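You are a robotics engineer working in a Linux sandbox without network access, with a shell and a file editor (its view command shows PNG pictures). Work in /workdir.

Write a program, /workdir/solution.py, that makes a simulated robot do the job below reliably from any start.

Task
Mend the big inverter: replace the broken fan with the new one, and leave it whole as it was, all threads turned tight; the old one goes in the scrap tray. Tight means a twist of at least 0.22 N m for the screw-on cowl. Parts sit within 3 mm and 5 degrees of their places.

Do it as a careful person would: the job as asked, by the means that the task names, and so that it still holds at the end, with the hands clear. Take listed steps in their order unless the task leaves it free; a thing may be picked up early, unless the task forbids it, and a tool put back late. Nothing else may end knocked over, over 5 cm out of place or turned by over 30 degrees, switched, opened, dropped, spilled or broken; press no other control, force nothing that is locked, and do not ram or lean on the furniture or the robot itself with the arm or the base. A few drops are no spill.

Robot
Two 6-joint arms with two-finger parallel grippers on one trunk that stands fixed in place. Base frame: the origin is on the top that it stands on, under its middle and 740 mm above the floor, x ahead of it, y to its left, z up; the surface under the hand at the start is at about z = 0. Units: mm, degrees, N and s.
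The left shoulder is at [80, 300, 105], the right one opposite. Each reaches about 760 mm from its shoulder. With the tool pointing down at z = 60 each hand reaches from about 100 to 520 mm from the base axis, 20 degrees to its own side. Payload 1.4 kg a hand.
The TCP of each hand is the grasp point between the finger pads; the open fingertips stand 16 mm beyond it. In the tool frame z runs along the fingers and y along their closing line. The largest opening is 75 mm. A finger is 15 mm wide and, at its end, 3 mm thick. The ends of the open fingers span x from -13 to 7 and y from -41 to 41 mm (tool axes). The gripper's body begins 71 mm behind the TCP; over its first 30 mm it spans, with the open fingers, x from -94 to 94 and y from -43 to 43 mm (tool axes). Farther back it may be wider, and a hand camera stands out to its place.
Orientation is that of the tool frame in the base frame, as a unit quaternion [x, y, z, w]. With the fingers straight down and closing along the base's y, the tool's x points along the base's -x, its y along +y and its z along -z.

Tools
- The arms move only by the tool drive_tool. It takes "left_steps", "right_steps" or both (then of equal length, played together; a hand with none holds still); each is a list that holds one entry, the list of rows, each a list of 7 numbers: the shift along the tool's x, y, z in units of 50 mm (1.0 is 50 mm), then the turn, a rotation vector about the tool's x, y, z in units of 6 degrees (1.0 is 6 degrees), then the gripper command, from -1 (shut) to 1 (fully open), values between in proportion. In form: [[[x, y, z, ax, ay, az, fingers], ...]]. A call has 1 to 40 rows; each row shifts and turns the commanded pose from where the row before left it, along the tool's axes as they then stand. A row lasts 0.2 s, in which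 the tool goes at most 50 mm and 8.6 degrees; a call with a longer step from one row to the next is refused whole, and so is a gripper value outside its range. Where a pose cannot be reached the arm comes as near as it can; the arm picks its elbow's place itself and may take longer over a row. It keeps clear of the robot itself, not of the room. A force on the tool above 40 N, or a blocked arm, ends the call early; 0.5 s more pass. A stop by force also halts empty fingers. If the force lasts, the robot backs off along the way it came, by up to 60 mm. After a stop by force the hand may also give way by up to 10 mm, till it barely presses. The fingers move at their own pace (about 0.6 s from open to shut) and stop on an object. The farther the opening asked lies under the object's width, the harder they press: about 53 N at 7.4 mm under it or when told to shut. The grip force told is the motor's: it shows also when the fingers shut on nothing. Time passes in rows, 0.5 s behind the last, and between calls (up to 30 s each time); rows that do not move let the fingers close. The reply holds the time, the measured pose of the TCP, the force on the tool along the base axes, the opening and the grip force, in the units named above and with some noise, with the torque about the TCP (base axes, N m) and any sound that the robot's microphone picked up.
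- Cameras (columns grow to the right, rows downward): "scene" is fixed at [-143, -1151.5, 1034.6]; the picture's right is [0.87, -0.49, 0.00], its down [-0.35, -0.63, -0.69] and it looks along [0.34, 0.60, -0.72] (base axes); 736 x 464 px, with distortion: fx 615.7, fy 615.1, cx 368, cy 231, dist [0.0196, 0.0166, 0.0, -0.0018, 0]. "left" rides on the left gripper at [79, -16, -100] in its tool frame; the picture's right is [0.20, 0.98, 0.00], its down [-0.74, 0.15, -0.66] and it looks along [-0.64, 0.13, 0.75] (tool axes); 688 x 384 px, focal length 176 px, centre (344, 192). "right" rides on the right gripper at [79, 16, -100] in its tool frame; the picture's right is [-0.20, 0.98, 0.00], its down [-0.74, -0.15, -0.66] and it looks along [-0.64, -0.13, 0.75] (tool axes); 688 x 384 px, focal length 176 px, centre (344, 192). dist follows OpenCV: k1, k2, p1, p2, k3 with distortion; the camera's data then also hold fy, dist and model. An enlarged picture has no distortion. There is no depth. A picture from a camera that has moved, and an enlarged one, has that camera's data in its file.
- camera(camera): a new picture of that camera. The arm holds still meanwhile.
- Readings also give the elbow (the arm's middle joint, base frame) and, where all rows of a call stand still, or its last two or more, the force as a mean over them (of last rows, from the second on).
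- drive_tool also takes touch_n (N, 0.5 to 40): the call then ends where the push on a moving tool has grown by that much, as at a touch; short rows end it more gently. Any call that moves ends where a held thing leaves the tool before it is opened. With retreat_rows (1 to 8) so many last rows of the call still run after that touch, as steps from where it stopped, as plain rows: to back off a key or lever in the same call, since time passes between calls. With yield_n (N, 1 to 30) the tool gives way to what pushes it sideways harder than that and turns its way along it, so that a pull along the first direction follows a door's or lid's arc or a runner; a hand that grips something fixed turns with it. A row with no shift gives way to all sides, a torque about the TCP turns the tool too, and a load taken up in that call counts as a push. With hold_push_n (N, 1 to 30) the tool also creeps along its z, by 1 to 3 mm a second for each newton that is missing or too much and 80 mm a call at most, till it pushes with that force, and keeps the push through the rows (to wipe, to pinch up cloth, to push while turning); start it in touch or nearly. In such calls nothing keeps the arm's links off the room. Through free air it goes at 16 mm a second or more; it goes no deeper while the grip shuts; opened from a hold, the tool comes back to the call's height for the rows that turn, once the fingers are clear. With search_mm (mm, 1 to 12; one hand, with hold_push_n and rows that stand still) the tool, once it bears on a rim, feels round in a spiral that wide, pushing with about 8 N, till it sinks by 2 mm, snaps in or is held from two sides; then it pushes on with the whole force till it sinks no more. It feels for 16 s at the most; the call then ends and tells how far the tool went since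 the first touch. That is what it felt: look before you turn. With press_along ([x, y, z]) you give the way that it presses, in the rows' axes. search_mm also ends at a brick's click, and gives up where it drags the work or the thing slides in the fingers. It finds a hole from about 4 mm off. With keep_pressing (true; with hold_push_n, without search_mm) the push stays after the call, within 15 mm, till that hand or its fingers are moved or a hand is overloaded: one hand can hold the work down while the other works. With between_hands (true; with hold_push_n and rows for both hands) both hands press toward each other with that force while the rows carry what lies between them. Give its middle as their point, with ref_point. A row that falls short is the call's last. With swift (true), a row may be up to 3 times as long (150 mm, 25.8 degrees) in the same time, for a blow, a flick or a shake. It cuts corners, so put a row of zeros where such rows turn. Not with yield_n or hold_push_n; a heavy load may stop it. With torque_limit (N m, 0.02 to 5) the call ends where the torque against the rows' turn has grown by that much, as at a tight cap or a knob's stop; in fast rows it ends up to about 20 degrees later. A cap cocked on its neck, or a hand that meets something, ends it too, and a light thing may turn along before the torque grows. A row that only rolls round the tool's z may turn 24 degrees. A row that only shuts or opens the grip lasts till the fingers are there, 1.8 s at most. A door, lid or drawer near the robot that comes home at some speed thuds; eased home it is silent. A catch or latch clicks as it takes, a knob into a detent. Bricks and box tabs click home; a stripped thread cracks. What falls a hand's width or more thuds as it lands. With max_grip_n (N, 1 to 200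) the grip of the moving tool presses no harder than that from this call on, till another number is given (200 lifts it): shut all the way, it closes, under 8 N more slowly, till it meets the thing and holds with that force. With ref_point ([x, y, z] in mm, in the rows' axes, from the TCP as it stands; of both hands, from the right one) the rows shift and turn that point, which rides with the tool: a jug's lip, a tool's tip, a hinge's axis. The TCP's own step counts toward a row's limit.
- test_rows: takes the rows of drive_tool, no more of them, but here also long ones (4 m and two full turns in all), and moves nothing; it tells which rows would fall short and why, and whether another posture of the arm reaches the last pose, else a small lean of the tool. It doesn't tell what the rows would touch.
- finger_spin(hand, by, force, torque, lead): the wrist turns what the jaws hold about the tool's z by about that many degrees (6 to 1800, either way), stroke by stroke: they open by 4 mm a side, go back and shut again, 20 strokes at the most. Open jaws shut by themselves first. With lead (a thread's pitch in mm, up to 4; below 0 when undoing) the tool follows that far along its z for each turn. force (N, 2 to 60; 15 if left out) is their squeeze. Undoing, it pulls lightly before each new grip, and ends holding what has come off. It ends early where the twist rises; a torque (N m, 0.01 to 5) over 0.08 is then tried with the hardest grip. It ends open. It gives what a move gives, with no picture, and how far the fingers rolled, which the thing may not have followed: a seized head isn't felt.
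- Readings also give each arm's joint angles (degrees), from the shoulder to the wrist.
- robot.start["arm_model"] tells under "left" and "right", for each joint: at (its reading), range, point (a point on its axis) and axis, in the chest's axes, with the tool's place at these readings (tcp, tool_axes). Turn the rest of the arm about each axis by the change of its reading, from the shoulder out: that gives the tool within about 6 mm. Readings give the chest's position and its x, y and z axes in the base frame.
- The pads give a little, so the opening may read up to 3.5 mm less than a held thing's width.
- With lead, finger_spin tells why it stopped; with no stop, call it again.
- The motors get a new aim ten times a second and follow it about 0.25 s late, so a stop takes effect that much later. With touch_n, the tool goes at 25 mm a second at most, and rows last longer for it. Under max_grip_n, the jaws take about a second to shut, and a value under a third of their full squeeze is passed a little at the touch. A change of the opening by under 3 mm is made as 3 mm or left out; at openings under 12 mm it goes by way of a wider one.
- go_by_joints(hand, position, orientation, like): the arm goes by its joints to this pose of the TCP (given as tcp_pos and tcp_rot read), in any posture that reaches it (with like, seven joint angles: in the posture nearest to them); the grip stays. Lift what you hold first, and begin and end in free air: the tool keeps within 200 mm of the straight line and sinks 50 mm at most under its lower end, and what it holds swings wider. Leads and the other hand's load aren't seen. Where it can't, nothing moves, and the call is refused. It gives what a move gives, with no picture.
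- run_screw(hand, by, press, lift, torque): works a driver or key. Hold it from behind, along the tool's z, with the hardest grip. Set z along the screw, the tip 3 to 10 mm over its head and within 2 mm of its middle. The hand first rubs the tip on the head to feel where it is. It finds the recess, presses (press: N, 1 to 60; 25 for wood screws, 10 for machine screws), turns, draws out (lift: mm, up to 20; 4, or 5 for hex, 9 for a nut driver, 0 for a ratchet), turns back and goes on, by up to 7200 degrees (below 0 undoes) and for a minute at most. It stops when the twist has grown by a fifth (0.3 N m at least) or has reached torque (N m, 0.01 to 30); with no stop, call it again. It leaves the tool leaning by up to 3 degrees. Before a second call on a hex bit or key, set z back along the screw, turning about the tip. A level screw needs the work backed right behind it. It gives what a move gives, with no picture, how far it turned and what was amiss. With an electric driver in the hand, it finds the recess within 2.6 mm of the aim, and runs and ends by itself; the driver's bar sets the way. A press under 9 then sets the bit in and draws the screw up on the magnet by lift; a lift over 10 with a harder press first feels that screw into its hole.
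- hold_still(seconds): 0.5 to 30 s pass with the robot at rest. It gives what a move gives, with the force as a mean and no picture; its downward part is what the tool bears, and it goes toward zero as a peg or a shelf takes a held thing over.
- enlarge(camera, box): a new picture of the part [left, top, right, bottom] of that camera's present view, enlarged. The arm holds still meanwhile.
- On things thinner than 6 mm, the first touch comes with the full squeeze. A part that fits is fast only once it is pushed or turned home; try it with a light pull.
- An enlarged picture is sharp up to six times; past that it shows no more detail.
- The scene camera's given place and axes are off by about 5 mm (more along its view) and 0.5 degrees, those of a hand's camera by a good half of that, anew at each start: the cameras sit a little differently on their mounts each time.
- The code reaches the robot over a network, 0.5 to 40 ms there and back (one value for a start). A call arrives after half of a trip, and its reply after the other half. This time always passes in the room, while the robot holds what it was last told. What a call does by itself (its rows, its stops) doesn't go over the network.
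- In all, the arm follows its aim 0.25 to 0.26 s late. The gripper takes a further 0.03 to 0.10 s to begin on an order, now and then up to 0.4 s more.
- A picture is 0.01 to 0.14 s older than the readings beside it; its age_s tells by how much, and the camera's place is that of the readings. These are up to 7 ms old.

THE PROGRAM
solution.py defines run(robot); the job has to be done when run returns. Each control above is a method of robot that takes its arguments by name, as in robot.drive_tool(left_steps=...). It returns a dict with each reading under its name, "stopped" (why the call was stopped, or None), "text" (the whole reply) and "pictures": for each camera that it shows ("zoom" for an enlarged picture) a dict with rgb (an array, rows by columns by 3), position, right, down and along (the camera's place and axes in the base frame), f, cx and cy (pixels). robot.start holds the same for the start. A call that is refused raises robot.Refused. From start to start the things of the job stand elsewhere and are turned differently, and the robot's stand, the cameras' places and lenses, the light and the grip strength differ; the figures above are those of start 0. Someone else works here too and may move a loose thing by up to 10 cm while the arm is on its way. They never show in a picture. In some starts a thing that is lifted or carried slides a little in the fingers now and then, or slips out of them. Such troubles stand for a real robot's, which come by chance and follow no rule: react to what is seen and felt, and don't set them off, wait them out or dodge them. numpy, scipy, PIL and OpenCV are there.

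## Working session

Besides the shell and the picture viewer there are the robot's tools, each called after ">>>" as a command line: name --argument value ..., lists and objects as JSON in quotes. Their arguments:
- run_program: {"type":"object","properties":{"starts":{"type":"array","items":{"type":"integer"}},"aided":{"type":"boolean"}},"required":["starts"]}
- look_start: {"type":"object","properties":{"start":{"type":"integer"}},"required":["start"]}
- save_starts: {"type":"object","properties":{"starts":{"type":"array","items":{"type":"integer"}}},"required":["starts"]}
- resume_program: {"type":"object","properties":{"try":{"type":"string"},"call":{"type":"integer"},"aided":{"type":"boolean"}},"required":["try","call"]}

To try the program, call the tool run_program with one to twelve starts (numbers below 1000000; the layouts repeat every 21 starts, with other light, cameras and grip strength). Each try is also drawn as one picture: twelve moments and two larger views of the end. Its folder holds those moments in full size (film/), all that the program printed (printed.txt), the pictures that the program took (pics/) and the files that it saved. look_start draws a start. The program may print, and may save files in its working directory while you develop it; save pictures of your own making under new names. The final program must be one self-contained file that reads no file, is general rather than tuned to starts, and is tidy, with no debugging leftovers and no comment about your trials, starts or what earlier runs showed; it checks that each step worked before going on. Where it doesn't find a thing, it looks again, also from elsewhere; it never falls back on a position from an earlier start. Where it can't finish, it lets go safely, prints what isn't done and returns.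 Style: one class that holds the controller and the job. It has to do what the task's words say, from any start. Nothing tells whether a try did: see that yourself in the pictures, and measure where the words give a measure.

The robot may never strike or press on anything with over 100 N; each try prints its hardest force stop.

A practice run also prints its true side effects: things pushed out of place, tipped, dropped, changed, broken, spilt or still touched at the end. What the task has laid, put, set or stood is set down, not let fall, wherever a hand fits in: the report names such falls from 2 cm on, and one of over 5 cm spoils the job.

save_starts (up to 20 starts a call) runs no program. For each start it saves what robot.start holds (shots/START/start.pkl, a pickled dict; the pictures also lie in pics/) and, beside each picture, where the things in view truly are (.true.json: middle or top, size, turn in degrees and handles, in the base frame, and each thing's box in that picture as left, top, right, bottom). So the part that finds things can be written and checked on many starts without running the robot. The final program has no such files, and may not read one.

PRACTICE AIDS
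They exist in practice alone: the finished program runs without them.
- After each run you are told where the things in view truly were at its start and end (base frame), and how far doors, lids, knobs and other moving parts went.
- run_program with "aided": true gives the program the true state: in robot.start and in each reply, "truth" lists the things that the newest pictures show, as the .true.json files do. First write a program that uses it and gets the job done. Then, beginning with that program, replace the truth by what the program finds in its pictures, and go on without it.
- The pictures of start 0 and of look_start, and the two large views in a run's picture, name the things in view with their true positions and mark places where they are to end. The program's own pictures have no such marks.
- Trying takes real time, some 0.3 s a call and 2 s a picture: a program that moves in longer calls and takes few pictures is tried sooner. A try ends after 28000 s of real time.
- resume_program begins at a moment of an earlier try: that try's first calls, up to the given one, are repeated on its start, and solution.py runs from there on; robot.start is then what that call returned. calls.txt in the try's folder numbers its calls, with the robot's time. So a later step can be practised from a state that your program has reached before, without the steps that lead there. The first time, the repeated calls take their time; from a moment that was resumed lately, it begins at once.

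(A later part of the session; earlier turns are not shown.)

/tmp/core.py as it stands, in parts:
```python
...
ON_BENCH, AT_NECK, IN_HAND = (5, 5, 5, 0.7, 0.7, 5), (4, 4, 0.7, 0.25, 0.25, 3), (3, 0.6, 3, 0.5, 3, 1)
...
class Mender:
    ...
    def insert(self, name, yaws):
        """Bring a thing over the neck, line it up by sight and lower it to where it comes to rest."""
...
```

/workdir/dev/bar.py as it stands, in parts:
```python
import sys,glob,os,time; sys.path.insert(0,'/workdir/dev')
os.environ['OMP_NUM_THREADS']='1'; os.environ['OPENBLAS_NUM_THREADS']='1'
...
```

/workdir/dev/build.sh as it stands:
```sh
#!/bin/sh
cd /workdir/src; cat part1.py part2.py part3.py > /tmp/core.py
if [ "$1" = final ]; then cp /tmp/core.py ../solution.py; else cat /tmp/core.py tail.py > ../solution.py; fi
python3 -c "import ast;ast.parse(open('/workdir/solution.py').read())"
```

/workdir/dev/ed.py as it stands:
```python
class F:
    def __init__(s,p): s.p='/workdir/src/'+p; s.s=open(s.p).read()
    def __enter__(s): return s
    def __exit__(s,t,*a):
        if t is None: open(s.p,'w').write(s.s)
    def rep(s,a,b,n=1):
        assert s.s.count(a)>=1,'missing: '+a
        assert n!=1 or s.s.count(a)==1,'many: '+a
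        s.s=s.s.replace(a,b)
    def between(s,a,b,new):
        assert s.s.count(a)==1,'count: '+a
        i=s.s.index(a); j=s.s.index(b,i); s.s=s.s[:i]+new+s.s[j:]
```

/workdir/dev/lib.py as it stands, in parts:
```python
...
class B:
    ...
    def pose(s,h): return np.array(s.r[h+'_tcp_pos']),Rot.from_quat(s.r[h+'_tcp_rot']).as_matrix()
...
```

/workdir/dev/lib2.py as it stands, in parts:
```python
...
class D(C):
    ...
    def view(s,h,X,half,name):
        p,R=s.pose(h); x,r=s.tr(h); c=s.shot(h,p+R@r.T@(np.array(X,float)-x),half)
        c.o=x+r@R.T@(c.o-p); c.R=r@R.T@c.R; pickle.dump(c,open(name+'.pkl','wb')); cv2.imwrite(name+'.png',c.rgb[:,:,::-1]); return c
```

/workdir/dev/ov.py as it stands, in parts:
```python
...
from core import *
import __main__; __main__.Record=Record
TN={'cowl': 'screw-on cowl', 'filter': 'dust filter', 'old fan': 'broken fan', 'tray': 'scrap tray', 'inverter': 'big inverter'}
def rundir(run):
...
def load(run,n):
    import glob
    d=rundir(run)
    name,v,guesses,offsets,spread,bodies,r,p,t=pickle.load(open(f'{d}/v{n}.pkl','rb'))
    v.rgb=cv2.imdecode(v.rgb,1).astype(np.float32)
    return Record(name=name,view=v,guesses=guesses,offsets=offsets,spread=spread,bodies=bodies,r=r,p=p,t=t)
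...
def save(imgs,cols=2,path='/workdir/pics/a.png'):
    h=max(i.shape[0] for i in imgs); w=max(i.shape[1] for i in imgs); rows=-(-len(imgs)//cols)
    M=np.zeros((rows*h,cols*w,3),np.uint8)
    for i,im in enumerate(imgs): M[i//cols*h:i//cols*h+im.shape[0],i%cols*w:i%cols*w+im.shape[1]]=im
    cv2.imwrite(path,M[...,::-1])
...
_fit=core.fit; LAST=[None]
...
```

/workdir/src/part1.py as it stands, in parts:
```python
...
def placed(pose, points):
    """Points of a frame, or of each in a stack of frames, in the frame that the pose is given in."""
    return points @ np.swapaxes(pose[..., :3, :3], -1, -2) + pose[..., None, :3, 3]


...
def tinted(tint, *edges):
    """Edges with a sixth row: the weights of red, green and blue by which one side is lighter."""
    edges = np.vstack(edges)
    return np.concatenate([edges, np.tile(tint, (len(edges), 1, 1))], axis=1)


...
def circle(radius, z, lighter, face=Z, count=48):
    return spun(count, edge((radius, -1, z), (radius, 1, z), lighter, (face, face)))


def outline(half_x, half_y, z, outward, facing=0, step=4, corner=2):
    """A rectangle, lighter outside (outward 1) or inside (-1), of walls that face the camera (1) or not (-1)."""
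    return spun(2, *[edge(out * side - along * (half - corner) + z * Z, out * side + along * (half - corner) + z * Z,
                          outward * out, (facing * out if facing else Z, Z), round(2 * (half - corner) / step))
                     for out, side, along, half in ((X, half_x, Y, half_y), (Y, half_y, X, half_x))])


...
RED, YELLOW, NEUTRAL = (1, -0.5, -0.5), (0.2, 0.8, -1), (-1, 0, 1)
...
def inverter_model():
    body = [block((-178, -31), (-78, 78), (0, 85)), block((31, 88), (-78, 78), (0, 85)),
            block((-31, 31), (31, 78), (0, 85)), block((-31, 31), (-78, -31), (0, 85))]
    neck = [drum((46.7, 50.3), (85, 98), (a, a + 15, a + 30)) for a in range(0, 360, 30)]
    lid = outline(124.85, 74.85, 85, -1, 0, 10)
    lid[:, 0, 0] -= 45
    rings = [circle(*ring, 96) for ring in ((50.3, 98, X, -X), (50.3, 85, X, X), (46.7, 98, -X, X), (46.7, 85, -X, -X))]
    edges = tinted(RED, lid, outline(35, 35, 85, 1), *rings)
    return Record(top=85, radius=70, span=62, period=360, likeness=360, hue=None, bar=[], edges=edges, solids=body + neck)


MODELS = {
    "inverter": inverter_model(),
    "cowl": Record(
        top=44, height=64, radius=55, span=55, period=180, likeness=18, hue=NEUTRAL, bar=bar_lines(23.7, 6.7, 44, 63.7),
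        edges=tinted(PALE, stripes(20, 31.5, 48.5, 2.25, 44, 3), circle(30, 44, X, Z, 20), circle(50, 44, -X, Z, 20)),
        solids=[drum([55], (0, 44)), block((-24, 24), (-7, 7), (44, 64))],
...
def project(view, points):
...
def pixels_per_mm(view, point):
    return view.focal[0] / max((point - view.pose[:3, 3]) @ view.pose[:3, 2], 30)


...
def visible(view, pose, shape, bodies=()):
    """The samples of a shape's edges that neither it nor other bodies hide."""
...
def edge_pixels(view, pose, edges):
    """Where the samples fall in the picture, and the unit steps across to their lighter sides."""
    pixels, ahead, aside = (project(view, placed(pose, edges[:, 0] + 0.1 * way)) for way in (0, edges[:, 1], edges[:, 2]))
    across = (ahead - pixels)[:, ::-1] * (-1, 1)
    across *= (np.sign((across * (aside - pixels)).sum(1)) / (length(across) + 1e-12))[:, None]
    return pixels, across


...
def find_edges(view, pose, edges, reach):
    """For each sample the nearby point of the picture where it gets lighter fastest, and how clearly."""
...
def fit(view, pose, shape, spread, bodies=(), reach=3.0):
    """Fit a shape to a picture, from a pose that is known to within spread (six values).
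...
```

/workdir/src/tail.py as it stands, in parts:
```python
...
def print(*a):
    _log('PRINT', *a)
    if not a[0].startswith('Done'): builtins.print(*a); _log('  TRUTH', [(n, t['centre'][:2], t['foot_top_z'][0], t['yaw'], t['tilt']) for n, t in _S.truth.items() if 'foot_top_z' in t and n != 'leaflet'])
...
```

View /workdir/pics/a.png

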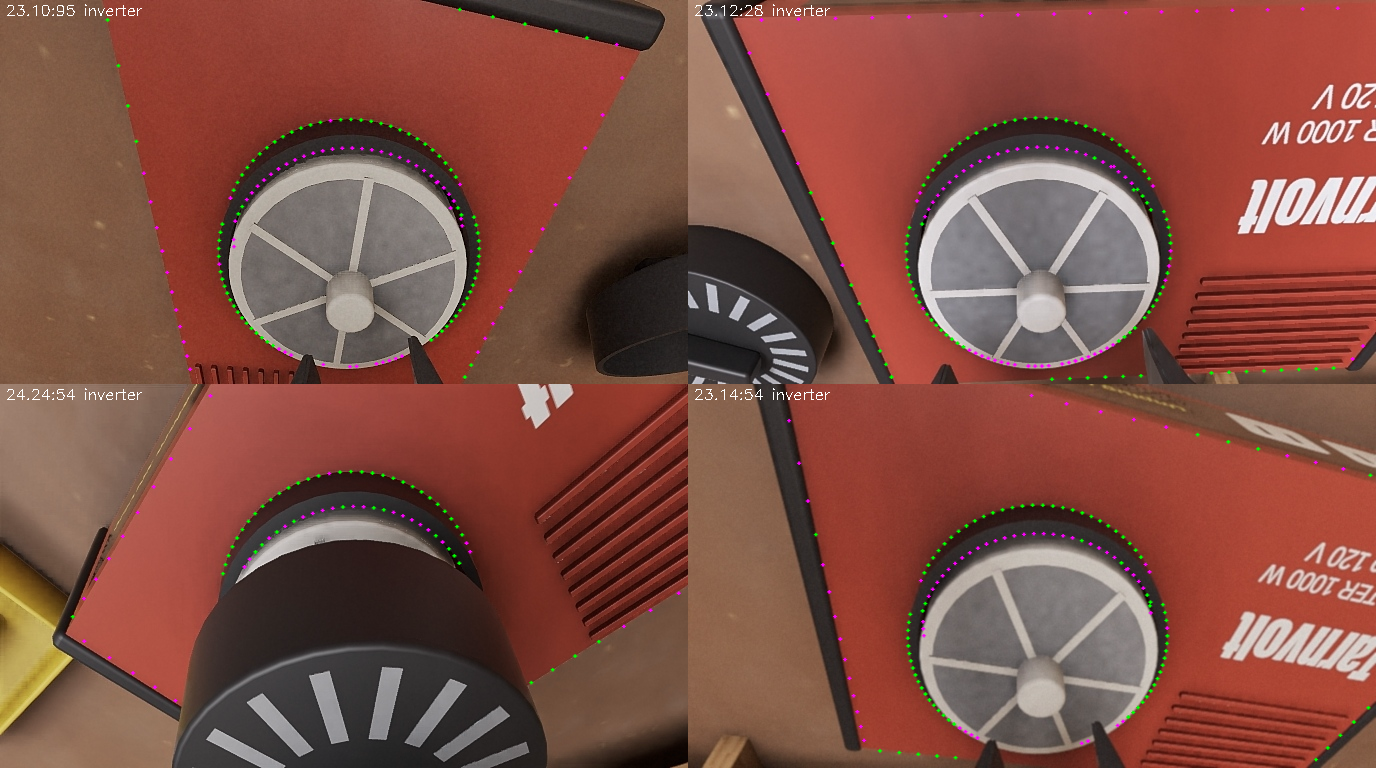

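```bash
cd /workdir; cat > /tmp/g2.py <<'E'
import sys,glob; sys.path.insert(0,'/workdir/dev')
from ov import *
m=MODELS['inverter']; S=[]
for run in (23,24):
  for d in sorted(glob.glob(f'/workdir/runs/{run:03d}_start*')):
    rn=f'{run}.{d.split("start")[-1]}'
    for n in range(1,len(glob.glob(d+'/v*.pkl'))+1):
        s=load(rn,n)
        if s.name=='inverter' and pixels_per_mm(s.view,s.p[:3,3]+85*Z)>2: S.append(s)
for hx,hy,z,inner in ((124.85,74.85,85,1),(125,75.2,85,1),(125,75.2,85,0),(125.3,75.5,85,0),(125,75,85.4,0),(125,75.5,85,0),(125,76,85,0)):
    lid = outline(hx,hy,z, -1, 0, 10); lid[:, 0, 0] -= 45
    rings=[circle(50.3, 98, X, -X,96), circle(50.3, 85, X, X,96)]+([circle(46.7, 98, -X, X), circle(46.7, 85, -X, -X)] if inner else [])
    m.edges=tinted(RED,lid,outline(35,35,85,1),*rings); sh=[]; mis={}
    for s in S:
        p,share,c=_fit(s.view,s.p,m,AT_NECK,s.bodies,2) if 0 else core.fit(s.view,s.p,m,AT_NECK,s.bodies,2); sh.append((share,c))
        e=visible(s.view,p,m,s.bodies); px,ac=edge_pixels(s.view,p,e); f,ac,cl=find_edges(s.view,p,e,4); d=((f-px)*ac).sum(1)/pixels_per_mm(s.view,p[:3,3]+85*Z)
        far=((placed(p,e[:,0])-s.view.pose[:3,3])*(e[:,2]@p[:3,:3].T)).sum(1)<0
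        for k,sel in (('x',(abs(e[:,2,0])==1)&(e[:,0,0]>70)),('y',abs(e[:,0,1])>74)):
            for fr in (0,1):
                q=sel&(far==fr)&(cl>.2)
                if q.sum()>3: mis.setdefault((k,fr),[]).append(np.median(d[q]))
    sh=np.array(sh); print(hx,hy,z,inner,np.percentile(sh[:,0],[0,5,20,50]).round(2),sh[:,1].min(),{k:(round(np.median(v),2),round(np.std(v),2)) for k,v in sorted(mis.items())})
E
python3 /tmp/g2.py | sed 's/np.float64//g'
```

```text
124.85 74.85 85 1 [0.31 0.62 0.71 0.78] 21.0 {('x', 0): ((-0.05), (0.09)), ('x', 1): ((-0.2), (0.16)), ('y', 0): ((-0.91), (0.46)), ('y', 1): ((-0.08), (0.19))}
125 75.2 85 1 [0.34 0.66 0.77 0.82] 22.0 {('x', 0): ((-0.05), (0.06)), ('x', 1): ((-0.07), (0.13)), ('y', 0): ((-0.55), (0.27)), ('y', 1): ((-0.04), (0.09))}
125 75.2 85 0 [0.41 0.73 0.8  0.85] 22.0 {('x', 0): ((-0.04), (0.06)), ('x', 1): ((-0.07), (0.13)), ('y', 0): ((-0.56), (0.28)), ('y', 1): ((-0.05), (0.1))}
125.3 75.5 85 0 [0.46 0.77 0.87 0.91] 25.0 {('x', 0): ((0.17), (0.26)), ('x', 1): ((0.03), (0.06)), ('y', 0): ((-0.2), (0.23)), ('y', 1): ((-0.01), (0.09))}
125 75 85.4 0 [0.35 0.71 0.79 0.84] 19.0 {('x', 0): ((-0.05), (0.08)), ('x', 1): ((-0.0), (0.1)), ('y', 0): ((-1.23), (0.45)), ('y', 1): ((-0.03), (0.12))}
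125 75.5 85 0 [0.52 0.75 0.86 0.91] 28.0 {('x', 0): ((-0.05), (0.13)), ('x', 1): ((-0.05), (0.09)), ('y', 0): ((-0.15), (0.22)), ('y', 1): ((-0.02), (0.09))}
125 76 85 0 [0.51 0.74 0.83 0.87] 28.0 {('x', 0): ((-0.06), (0.11)), ('x', 1): ((-0.05), (0.09)), ('y', 0): ((0.24), (0.35)), ('y', 1): ((0.07), (0.11))}
```

```bash
cd /workdir; cat > /tmp/e.py <<'E'
import sys; sys.path.insert(0,'/workdir/dev')
from ed import F
with F('part1.py') as f:
    f.rep('lid = outline(124.85, 74.85, 85, -1, 0, 10)','lid = outline(125, 75.6, 85, -1, 0, 10)')
    f.between('    rings = [circle(*ring','    return Record(top=85','''    edges = tinted(RED, lid, outline(35, 35, 85, 1), circle(50.3, 98, X, -X, 96), circle(50.3, 85, X, X, 96))
''')
E
python3 /tmp/e.py; dev/build.sh; timeout 500 python3 dev/ev.py inverter 23 24; cat src/drops.py >> solution.py
```

```text
inverter good 172 [0.66 0.81 0.92] none 0 
17 s
```

>>> run_program --starts '[36,37,38,39,40,41,42,43,44,45,46,47]' --aided true

```text
start 36: the program ran to its end; ended at 399 s after 330 calls; force stops 0; side effects: none; picture: runs/025_start36/film.png
truly, at the start (base frame, mm): big inverter middle [422.0, -299.0, 49.0], turned -94.0 degrees; new fan middle [396.0, -97.0, 21.0], turned -176.0 degrees; screw-on cowl middle [420.0, -344.0, 118.0], turned -94.0 degrees; mend scrap top [225.0, -608.0, 4.0], turned -117.0 degrees; scrap tray middle [225.0, -608.0, 15.0], turned -117.0 degrees
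truly, at the end (base frame, mm): big inverter middle [422.0, -299.0, 49.0], turned -94.0 degrees; dust filter middle [251.0, 5.0, 17.0], turned -37.0 degrees; new fan middle [422.0, -68.0, 21.0], turned 149.0 degrees; screw-on cowl middle [454.0, -602.0, 32.0], turned -81.0 degrees; broken fan middle [418.0, -345.0, 88.0], turned -94.0 degrees; mend scrap top [225.0, -608.0, 4.0], turned -117.0 degrees; leaflet middle [656.0, -277.0, 203.0], turned -90.0 degrees
cowl [454.0, -602.0, 32.0] 0
filter [251.0, 5.0, 17.0] 0
old fan [418.0, -345.0, 88.0] 32
new fan [422.0, -68.0, 21.0] 0

start 37: the program ran to its end; ended at 396 s after 334 calls; force stops 3, the hardest at 70 N; side effects: mend fan old was dropped, not set down; picture: runs/025_start37/film.png
truly, at the start (base frame, mm): big inverter middle [339.0, 321.0, 49.0], turned -53.0 degrees; new fan middle [314.0, 627.0, 21.0], turned -174.0 degrees; screw-on cowl middle [366.0, 285.0, 118.0], turned -53.0 degrees; mend scrap top [307.0, -79.0, 4.0], turned -75.0 degrees; scrap tray middle [307.0, -79.0, 15.0], turned -75.0 degrees; leaflet middle [645.0, 218.0, 203.0], turned -92.0 degrees
truly, at the end (base frame, mm): big inverter middle [338.0, 321.0, 49.0], turned -53.0 degrees; dust filter middle [378.0, 72.0, 17.0], turned -176.0 degrees; new fan middle [408.0, 418.0, 27.0], turned -7.0 degrees; screw-on cowl middle [136.0, 104.0, 32.0], turned -134.0 degrees; broken fan middle [48.0, 512.0, 20.0], turned 125.0 degrees; mend scrap top [307.0, -79.0, 4.0], turned -75.0 degrees; scrap tray middle [307.0, -79.0, 15.0], turned -75.0 degrees; leaflet middle [656.0, 217.0, 203.0], turned -95.0 degrees
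cowl [136.0, 104.0, 32.0] 155
filter [378.0, 72.0, 17.0] 180
old fan [48.0, 512.0, 20.0] 146
new fan [408.0, 418.0, 27.0] 127

start 38: the program ran to its end; ended at 445 s after 375 calls; force stops 0; side effects: none; picture: runs/025_start38/film.png
truly, at the start (base frame, mm): big inverter middle [362.0, -145.0, 49.0], turned -111.0 degrees; new fan middle [376.0, 176.0, 21.0], turned 48.0 degrees; screw-on cowl middle [346.0, -187.0, 118.0], turned -111.0 degrees; mend scrap top [333.0, -451.0, 4.0], turned -124.0 degrees; scrap tray middle [333.0, -451.0, 15.0], turned -124.0 degrees; leaflet middle [654.0, -52.0, 203.0], turned -93.0 degrees
truly, at the end (base frame, mm): big inverter middle [362.0, -145.0, 49.0], turned -111.0 degrees; new fan middle [462.0, -371.0, 30.0], turned 144.0 degrees; screw-on cowl middle [140.0, -23.0, 32.0], turned -46.0 degrees; broken fan middle [345.0, -187.0, 97.0], turned 179.0 degrees; mend scrap top [333.0, -451.0, 4.0], turned -124.0 degrees; scrap tray middle [333.0, -451.0, 15.0], turned -124.0 degrees; leaflet middle [654.0, -52.0, 203.0], turned -93.0 degrees
cowl [146.0, -10.0, 32.0] 155
filter [218.0, 82.0, 17.0] 180
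old fan [345.0, -187.0, 97.0] 93
new fan [462.0, -371.0, 30.0] 90

start 39: the program ran to its end; ended at 356 s after 285 calls; force stops 0; side effects: none; picture: runs/025_start39/film.png
truly, at the start (base frame, mm): big inverter middle [298.0, -240.0, 49.0], turned -133.0 degrees; new fan middle [181.0, -28.0, 21.0], turned 113.0 degrees; screw-on cowl middle [267.0, -273.0, 118.0], turned -133.0 degrees; mend scrap top [229.0, -643.0, 4.0], turned -109.0 degrees; leaflet middle [633.0, -240.0, 203.0], turned -90.0 degrees; scrap tray middle [229.0, -643.0, 15.0], turned -109.0 degrees
truly, at the end (base frame, mm): big inverter middle [298.0, -240.0, 49.0], turned -133.0 degrees; dust filter middle [432.0, 135.0, 17.0], turned -167.0 degrees; new fan middle [268.0, -264.0, 104.0], turned 5.0 degrees; screw-on cowl middle [328.0, -454.0, 32.0], turned 53.0 degrees; broken fan middle [243.0, 57.0, 21.0], turned 103.0 degrees; mend scrap top [229.0, -643.0, 4.0], turned -109.0 degrees; leaflet middle [633.0, -240.0, 203.0], turned -90.0 degrees; scrap tray middle [229.0, -643.0, 15.0], turned -109.0 degrees
cowl [328.0, -454.0, 32.0] 155
filter [432.0, 135.0, 17.0] 0
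old fan [243.0, 57.0, 21.0] 0
new fan [268.0, -264.0, 104.0] 38

start 40: the program ran to its end; ended at 381 s after 305 calls; force stops 0; side effects: mend fan old was dropped, not set down; picture: runs/025_start40/film.png
truly, at the start (base frame, mm): big inverter middle [375.0, -279.0, 49.0], turned -94.0 degrees; new fan middle [174.0, -92.0, 21.0], turned 16.0 degrees; screw-on cowl middle [372.0, -324.0, 118.0], turned -94.0 degrees; mend scrap top [294.0, -622.0, 4.0], turned -53.0 degrees; leaflet middle [647.0, -354.0, 203.0], turned -94.0 degrees; scrap tray middle [294.0, -622.0, 15.0], turned -53.0 degrees
truly, at the end (base frame, mm): big inverter middle [375.0, -279.0, 49.0], turned -94.0 degrees; dust filter middle [314.0, -81.0, 17.0], turned -21.0 degrees; new fan middle [495.0, -44.0, 21.0], turned 47.0 degrees; screw-on cowl middle [337.0, -565.0, 32.0], turned -55.0 degrees; broken fan middle [485.0, -527.0, 36.0], turned -108.0 degrees; mend scrap top [271.0, -633.0, 4.0], turned -47.0 degrees; leaflet middle [647.0, -354.0, 203.0], turned -94.0 degrees
cowl [337.0, -565.0, 32.0] 155
filter [314.0, -81.0, 17.0] 180
old fan [485.0, -527.0, 36.0] 56
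new fan [495.0, -44.0, 21.0] 0

start 41: the program ran to its end; ended at 367 s after 302 calls; force stops 0; side effects: mend fan old was dropped, not set down; picture: runs/025_start41/film.png
truly, at the start (base frame, mm): big inverter middle [364.0, -264.0, 49.0], turned -90.0 degrees; new fan middle [261.0, -74.0, 21.0], turned 36.0 degrees; screw-on cowl middle [364.0, -309.0, 118.0], turned 16.0 degrees; mend scrap top [311.0, -551.0, 4.0], turned -91.0 degrees; scrap tray middle [311.0, -551.0, 15.0], turned -91.0 degrees; leaflet middle [641.0, -268.0, 203.0], turned -90.0 degrees
truly, at the end (base frame, mm): big inverter middle [364.0, -264.0, 49.0], turned -90.0 degrees; dust filter middle [148.0, -575.0, 17.0], turned -69.0 degrees; new fan middle [392.0, -297.0, 119.0], turned -21.0 degrees; screw-on cowl middle [477.0, 35.0, 32.0], turned -49.0 degrees; broken fan middle [462.0, -463.0, 30.0], turned -115.0 degrees; mend scrap top [311.0, -551.0, 4.0], turned -91.0 degrees; leaflet middle [641.0, -268.0, 203.0], turned -90.0 degrees; scrap tray middle [311.0, -551.0, 15.0], turned -91.0 degrees
cowl [477.0, 35.0, 32.0] 0
filter [148.0, -575.0, 17.0] 0
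old fan [462.0, -463.0, 30.0] 90
new fan [392.0, -297.0, 119.0] 0

start 42: the program ran to its end; ended at 393 s after 316 calls; force stops 2, the hardest at 55 N; side effects: none; picture: runs/025_start42/film.png
truly, at the start (base frame, mm): big inverter middle [292.0, -315.0, 49.0], turned -123.0 degrees; new fan middle [253.0, -46.0, 21.0], turned -151.0 degrees; screw-on cowl middle [267.0, -353.0, 118.0], turned -123.0 degrees; mend scrap top [198.0, -585.0, 4.0], turned -67.0 degrees; leaflet middle [644.0, -352.0, 203.0], turned -91.0 degrees; scrap tray middle [198.0, -585.0, 15.0], turned -67.0 degrees
truly, at the end (base frame, mm): big inverter middle [292.0, -315.0, 49.0], turned -123.0 degrees; dust filter middle [433.0, -527.0, 17.0], turned -178.0 degrees; new fan middle [488.0, -184.0, 21.0], turned 110.0 degrees; screw-on cowl middle [435.0, -654.0, 32.0], turned -93.0 degrees; broken fan middle [271.0, -357.0, 97.0], turned -173.0 degrees; mend scrap top [198.0, -585.0, 4.0], turned -67.0 degrees; leaflet middle [644.0, -352.0, 203.0], turned -91.0 degrees
cowl [435.0, -654.0, 32.0] 0
filter [433.0, -527.0, 17.0] 0
old fan [271.0, -357.0, 97.0] 100
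new fan [488.0, -184.0, 21.0] 0

start 43: the program ran to its end; ended at 386 s after 308 calls; force stops 3, the hardest at 60 N; side effects: none; picture: runs/025_start43/film.png
truly, at the start (base frame, mm): big inverter middle [332.0, -179.0, 49.0], turned -110.0 degrees; new fan middle [148.0, 126.0, 21.0], turned -136.0 degrees; screw-on cowl middle [317.0, -221.0, 118.0], turned -107.0 degrees; mend scrap top [344.0, -570.0, 4.0], turned -99.0 degrees; leaflet middle [655.0, -217.0, 203.0], turned -90.0 degrees; scrap tray middle [344.0, -570.0, 15.0], turned -99.0 degrees
truly, at the end (base frame, mm): big inverter middle [323.0, -179.0, 49.0], turned -114.0 degrees; dust filter middle [399.0, -450.0, 17.0], turned 10.0 degrees; new fan middle [466.0, -323.0, 20.0], turned 55.0 degrees; screw-on cowl middle [120.0, -16.0, 32.0], turned -73.0 degrees; broken fan middle [303.0, -218.0, 100.0], turned -167.0 degrees; mend scrap top [344.0, -570.0, 4.0], turned -99.0 degrees; leaflet middle [666.0, -215.0, 203.0], turned -88.0 degrees; scrap tray middle [344.0, -570.0, 15.0], turned -99.0 degrees
cowl [199.0, -22.0, 32.0] 180
filter [399.0, -450.0, 17.0] 180
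old fan [314.0, -220.0, 101.0] 61
new fan [466.0, -323.0, 20.0] 146

start 44: the program crashed; ended at 386 s after 315 calls; force stops 3, the hardest at 60 N; side effects: mend fan old was dropped, not set down; picture: runs/025_start44/film.png
truly, at the start (base frame, mm): big inverter middle [338.0, -162.0, 49.0], turned -58.0 degrees; new fan middle [451.0, 57.0, 21.0], turned 173.0 degrees; screw-on cowl middle [362.0, -200.0, 118.0], turned -58.0 degrees; mend scrap top [431.0, -522.0, 4.0], turned -104.0 degrees; scrap tray middle [431.0, -522.0, 15.0], turned -104.0 degrees; leaflet middle [650.0, -243.0, 203.0], turned -91.0 degrees
truly, at the end (base frame, mm): big inverter middle [338.0, -162.0, 49.0], turned -58.0 degrees; dust filter middle [356.0, -559.0, 35.0], turned -170.0 degrees; new fan middle [460.0, 63.0, 21.0], turned 167.0 degrees; screw-on cowl middle [156.0, 32.0, 32.0], turned -22.0 degrees; mend scrap top [431.0, -522.0, 4.0], turned -105.0 degrees; leaflet middle [650.0, -243.0, 203.0], turned -91.0 degrees
cowl [156.0, 32.0, 32.0] 155
filter [356.0, -559.0, 35.0] 27
old fan [332.0, 99.0, 21.0] 0
Traceback (most recent call last):
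  File "solution.py", line 1462, in run
    m.take('new fan', lambda: m.free_spots('new fan')); _drop(m, 'new fan', rng, not near and rng.random() < 0.55)
    ~~~~~~^^^^^^^^^^^^^^^^^^^^^^^^^^^^^^^^^^^^^^^^^^^^
  File "solution.py", line 1087, in take
    stop = None if self.holder(name) else self.fetch(name, goals)
                                          ~~~~~~~~~~^^^^^^^^^^^^^
  File "solution.py", line 1375, in g
    try: r = f(self, *a, **k)
             ~^^^^^^^^^^^^^^^
  File "solution.py", line 1038, in fetch
    self.rise(arm, model.rise - 8)
    ~~~~~~~~~^^^^^^^^^^^^^^^^^^^^^
  File "solution.py", line 1008, in rise
    self.drive(arm, self.column(arm, tool, tool[2, 3] + height)[1:], pace)
    ~~~~~~~~~~^^^^^^^^^^^^^^^^^^^^^^^^^^^^^^^^^^^^^^^^^^^^^^^^^^^^^^^^^^^^
  File "solution.py", line 603, in drive
    self.find_fallen(arm)
    ~~~~~~~~~~~~~~~~^^^^^
  File "solution.py", line 1375, in g
    try: r = f(self, *a, **k)
             ~^^^^^^^^^^^^^^^
  File "solution.py", line 910, in find_fallen
    raise Setback(f"the {name} slipped out of the hand")
<run_path>.Setback: the new fan slipped out of the hand

start 45: the program ran to its end; ended at 359 s after 295 calls; force stops 0; side effects: mend fan old was dropped, not set down; picture: runs/025_start45/film.png
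truly, at the start (base frame, mm): big inverter middle [300.0, -354.0, 49.0], turned -75.0 degrees; new fan middle [349.0, -87.0, 21.0], turned 113.0 degrees; screw-on cowl middle [312.0, -397.0, 118.0], turned -75.0 degrees; mend scrap top [235.0, -614.0, 4.0], turned -82.0 degrees; scrap tray middle [235.0, -614.0, 15.0], turned -82.0 degrees
truly, at the end (base frame, mm): big inverter middle [300.0, -354.0, 49.0], turned -75.0 degrees; dust filter middle [442.0, -700.0, 17.0], turned -83.0 degrees; new fan middle [397.0, -133.0, 21.0], turned 17.0 degrees; screw-on cowl middle [138.0, -98.0, 32.0], turned -20.0 degrees; broken fan middle [465.0, -208.0, 21.0], turned -29.0 degrees; mend scrap top [235.0, -614.0, 4.0], turned -82.0 degrees; leaflet middle [633.0, -303.0, 203.0], turned -90.0 degrees
cowl [156.0, -118.0, 32.0] 155
filter [442.0, -700.0, 17.0] 0
old fan [465.0, -208.0, 21.0] 0
new fan [397.0, -133.0, 21.0] 0

start 46: the program ran to its end; ended at 390 s after 336 calls; force stops 1, the hardest at 65 N; side effects: none; picture: runs/025_start46/film.png
truly, at the start (base frame, mm): big inverter middle [324.0, -163.0, 49.0], turned -51.0 degrees; new fan middle [132.0, 170.0, 21.0], turned -113.0 degrees; screw-on cowl middle [352.0, -197.0, 118.0], turned -51.0 degrees; mend scrap top [334.0, -570.0, 4.0], turned -99.0 degrees; leaflet middle [654.0, -164.0, 203.0], turned -87.0 degrees; scrap tray middle [334.0, -570.0, 15.0], turned -99.0 degrees
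truly, at the end (base frame, mm): big inverter middle [323.0, -163.0, 49.0], turned -50.0 degrees; dust filter middle [457.0, -24.0, 17.0], turned -94.0 degrees; new fan middle [214.0, 170.0, 30.0], turned 115.0 degrees; screw-on cowl middle [351.0, -397.0, 32.0], turned -99.0 degrees; broken fan middle [323.0, -188.0, 119.0], turned -68.0 degrees; mend scrap top [334.0, -570.0, 4.0], turned -99.0 degrees
cowl [351.0, -397.0, 32.0] 155
filter [457.0, -24.0, 17.0] 0
old fan [323.0, -188.0, 119.0] 0
new fan [214.0, 170.0, 30.0] 90

start 47: the program ran to its end; ended at 364 s after 296 calls; force stops 0; side effects: none; picture: runs/025_start47/film.png
truly, at the start (base frame, mm): big inverter middle [356.0, -313.0, 49.0], turned -137.0 degrees; new fan middle [307.0, -90.0, 21.0], turned 26.0 degrees; screw-on cowl middle [323.0, -344.0, 118.0], turned -130.0 degrees; mend scrap top [273.0, -618.0, 4.0], turned -114.0 degrees; leaflet middle [648.0, -319.0, 203.0], turned -89.0 degrees; scrap tray middle [273.0, -618.0, 15.0], turned -114.0 degrees
truly, at the end (base frame, mm): big inverter middle [356.0, -313.0, 49.0], turned -137.0 degrees; dust filter middle [486.0, -549.0, 47.0], turned 159.0 degrees; new fan middle [241.0, 23.0, 20.0], turned 148.0 degrees; screw-on cowl middle [125.0, -560.0, 32.0], turned -165.0 degrees; broken fan middle [324.0, -343.0, 90.0], turned 132.0 degrees; mend scrap top [273.0, -618.0, 4.0], turned -114.0 degrees
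cowl [125.0, -560.0, 32.0] 0
filter [486.0, -549.0, 47.0] 59
old fan [324.0, -343.0, 90.0] 43
new fan [241.0, 23.0, 20.0] 146
```

```bash
cd /workdir; cat > dev/dr.py <<'E'
import sys,glob; sys.path.insert(0,'/workdir/dev')
from ov import *
def drop(start,name,run=25):
    n,t,out,poses=pickle.load(open(f'/workdir/runs/{run:03d}_start{start}/drop_{name}.pkl','rb'))
    for v,c in out: v.rgb=cv2.imdecode(v.rgb,1).astype(np.float32)
    return Record(name=n,t=t,views=out,poses=poses,start=start)
def alld(name):
    return [drop(f.split('start')[-1].split('/')[0],name) for f in sorted(glob.glob(f'/workdir/runs/025_start*/drop_{name}.pkl'))]
def crop(d,i,im=None,size=230,r=None):
    v=d.views[min(i,len(d.views)-1)][0]; c=np.array(d.t['centre']); p=project(v,c[None])[0]; s=pixels_per_mm(v,c)*(r or MODELS[d.name].span+22)
    im=v.rgb.astype(np.uint8) if im is None else im; k=size/(2*s); M=np.array([[k,0,size/2-k*p[0]],[0,k,size/2-k*p[1]]])
    o=cv2.warpAffine(im,M,(size,size),flags=cv2.INTER_AREA); cv2.putText(o,f"{d.start}:{i} t{d.t['tilt']}",(3,12),0,.45,(255,255,255),1); return o
if __name__=='__main__':
    imgs=[]
    for name in sys.argv[2:]:
        for d in alld(name):
            if d.t['tilt']>5 or d.t['centre'][2]>60: imgs+=[crop(d,int(i)) for i in sys.argv[1]]
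    save(imgs,6)
E
python3 dev/dr.py 13 cowl filter; python3 - <<'E'
import sys; sys.path.insert(0,'/workdir/dev')
from dr import *
print(drop(37,'cowl').t, drop(37,'oldfan').t)
E
```

```text
{'name': 'screw-on cowl', 'centre': [136.0, 104.0, 32.0], 'size': [110.0, 110.0, 64.0], 'yaw': -134.0, 'tilt': 155, 'foot_top_z': [-20.0, 84.0]} {'name': 'broken fan', 'centre': [48.0, 512.0, 20.0], 'size': [60.0, 60.0, 41.0], 'yaw': 125.0, 'tilt': 146, 'foot_top_z': [-13.0, 54.0]}
```

View /workdir/pics/a.png

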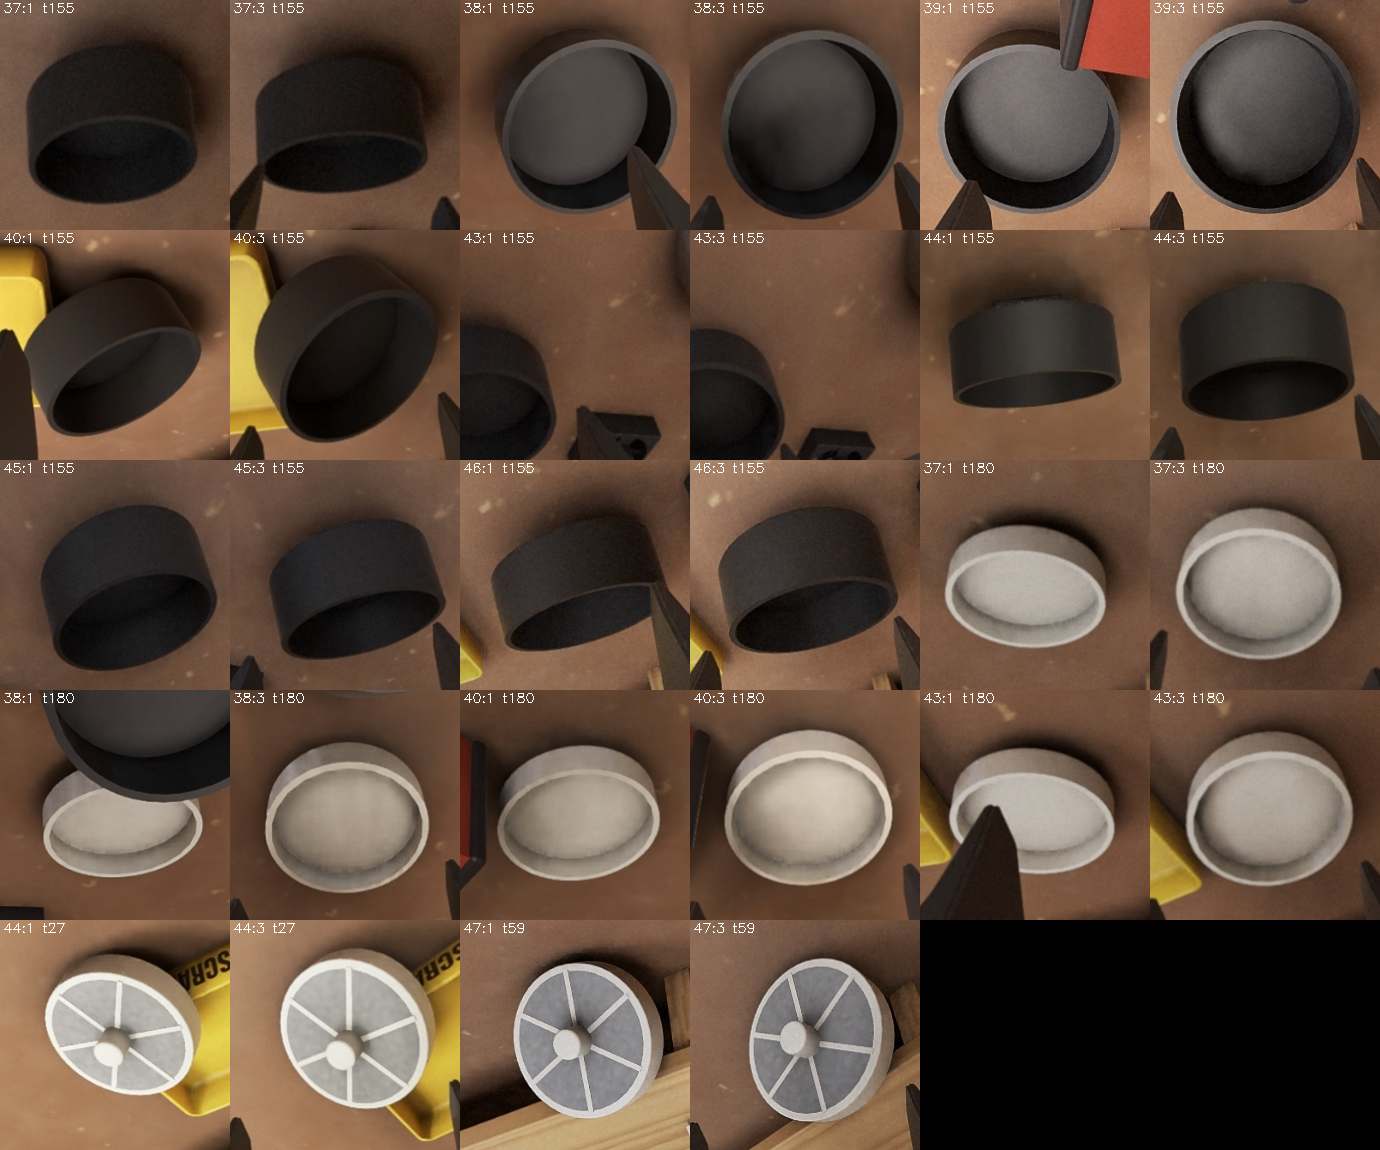

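```bash
cd /workdir; python3 dev/dr.py 34 oldfan newfan
```

```text
(no output)
```

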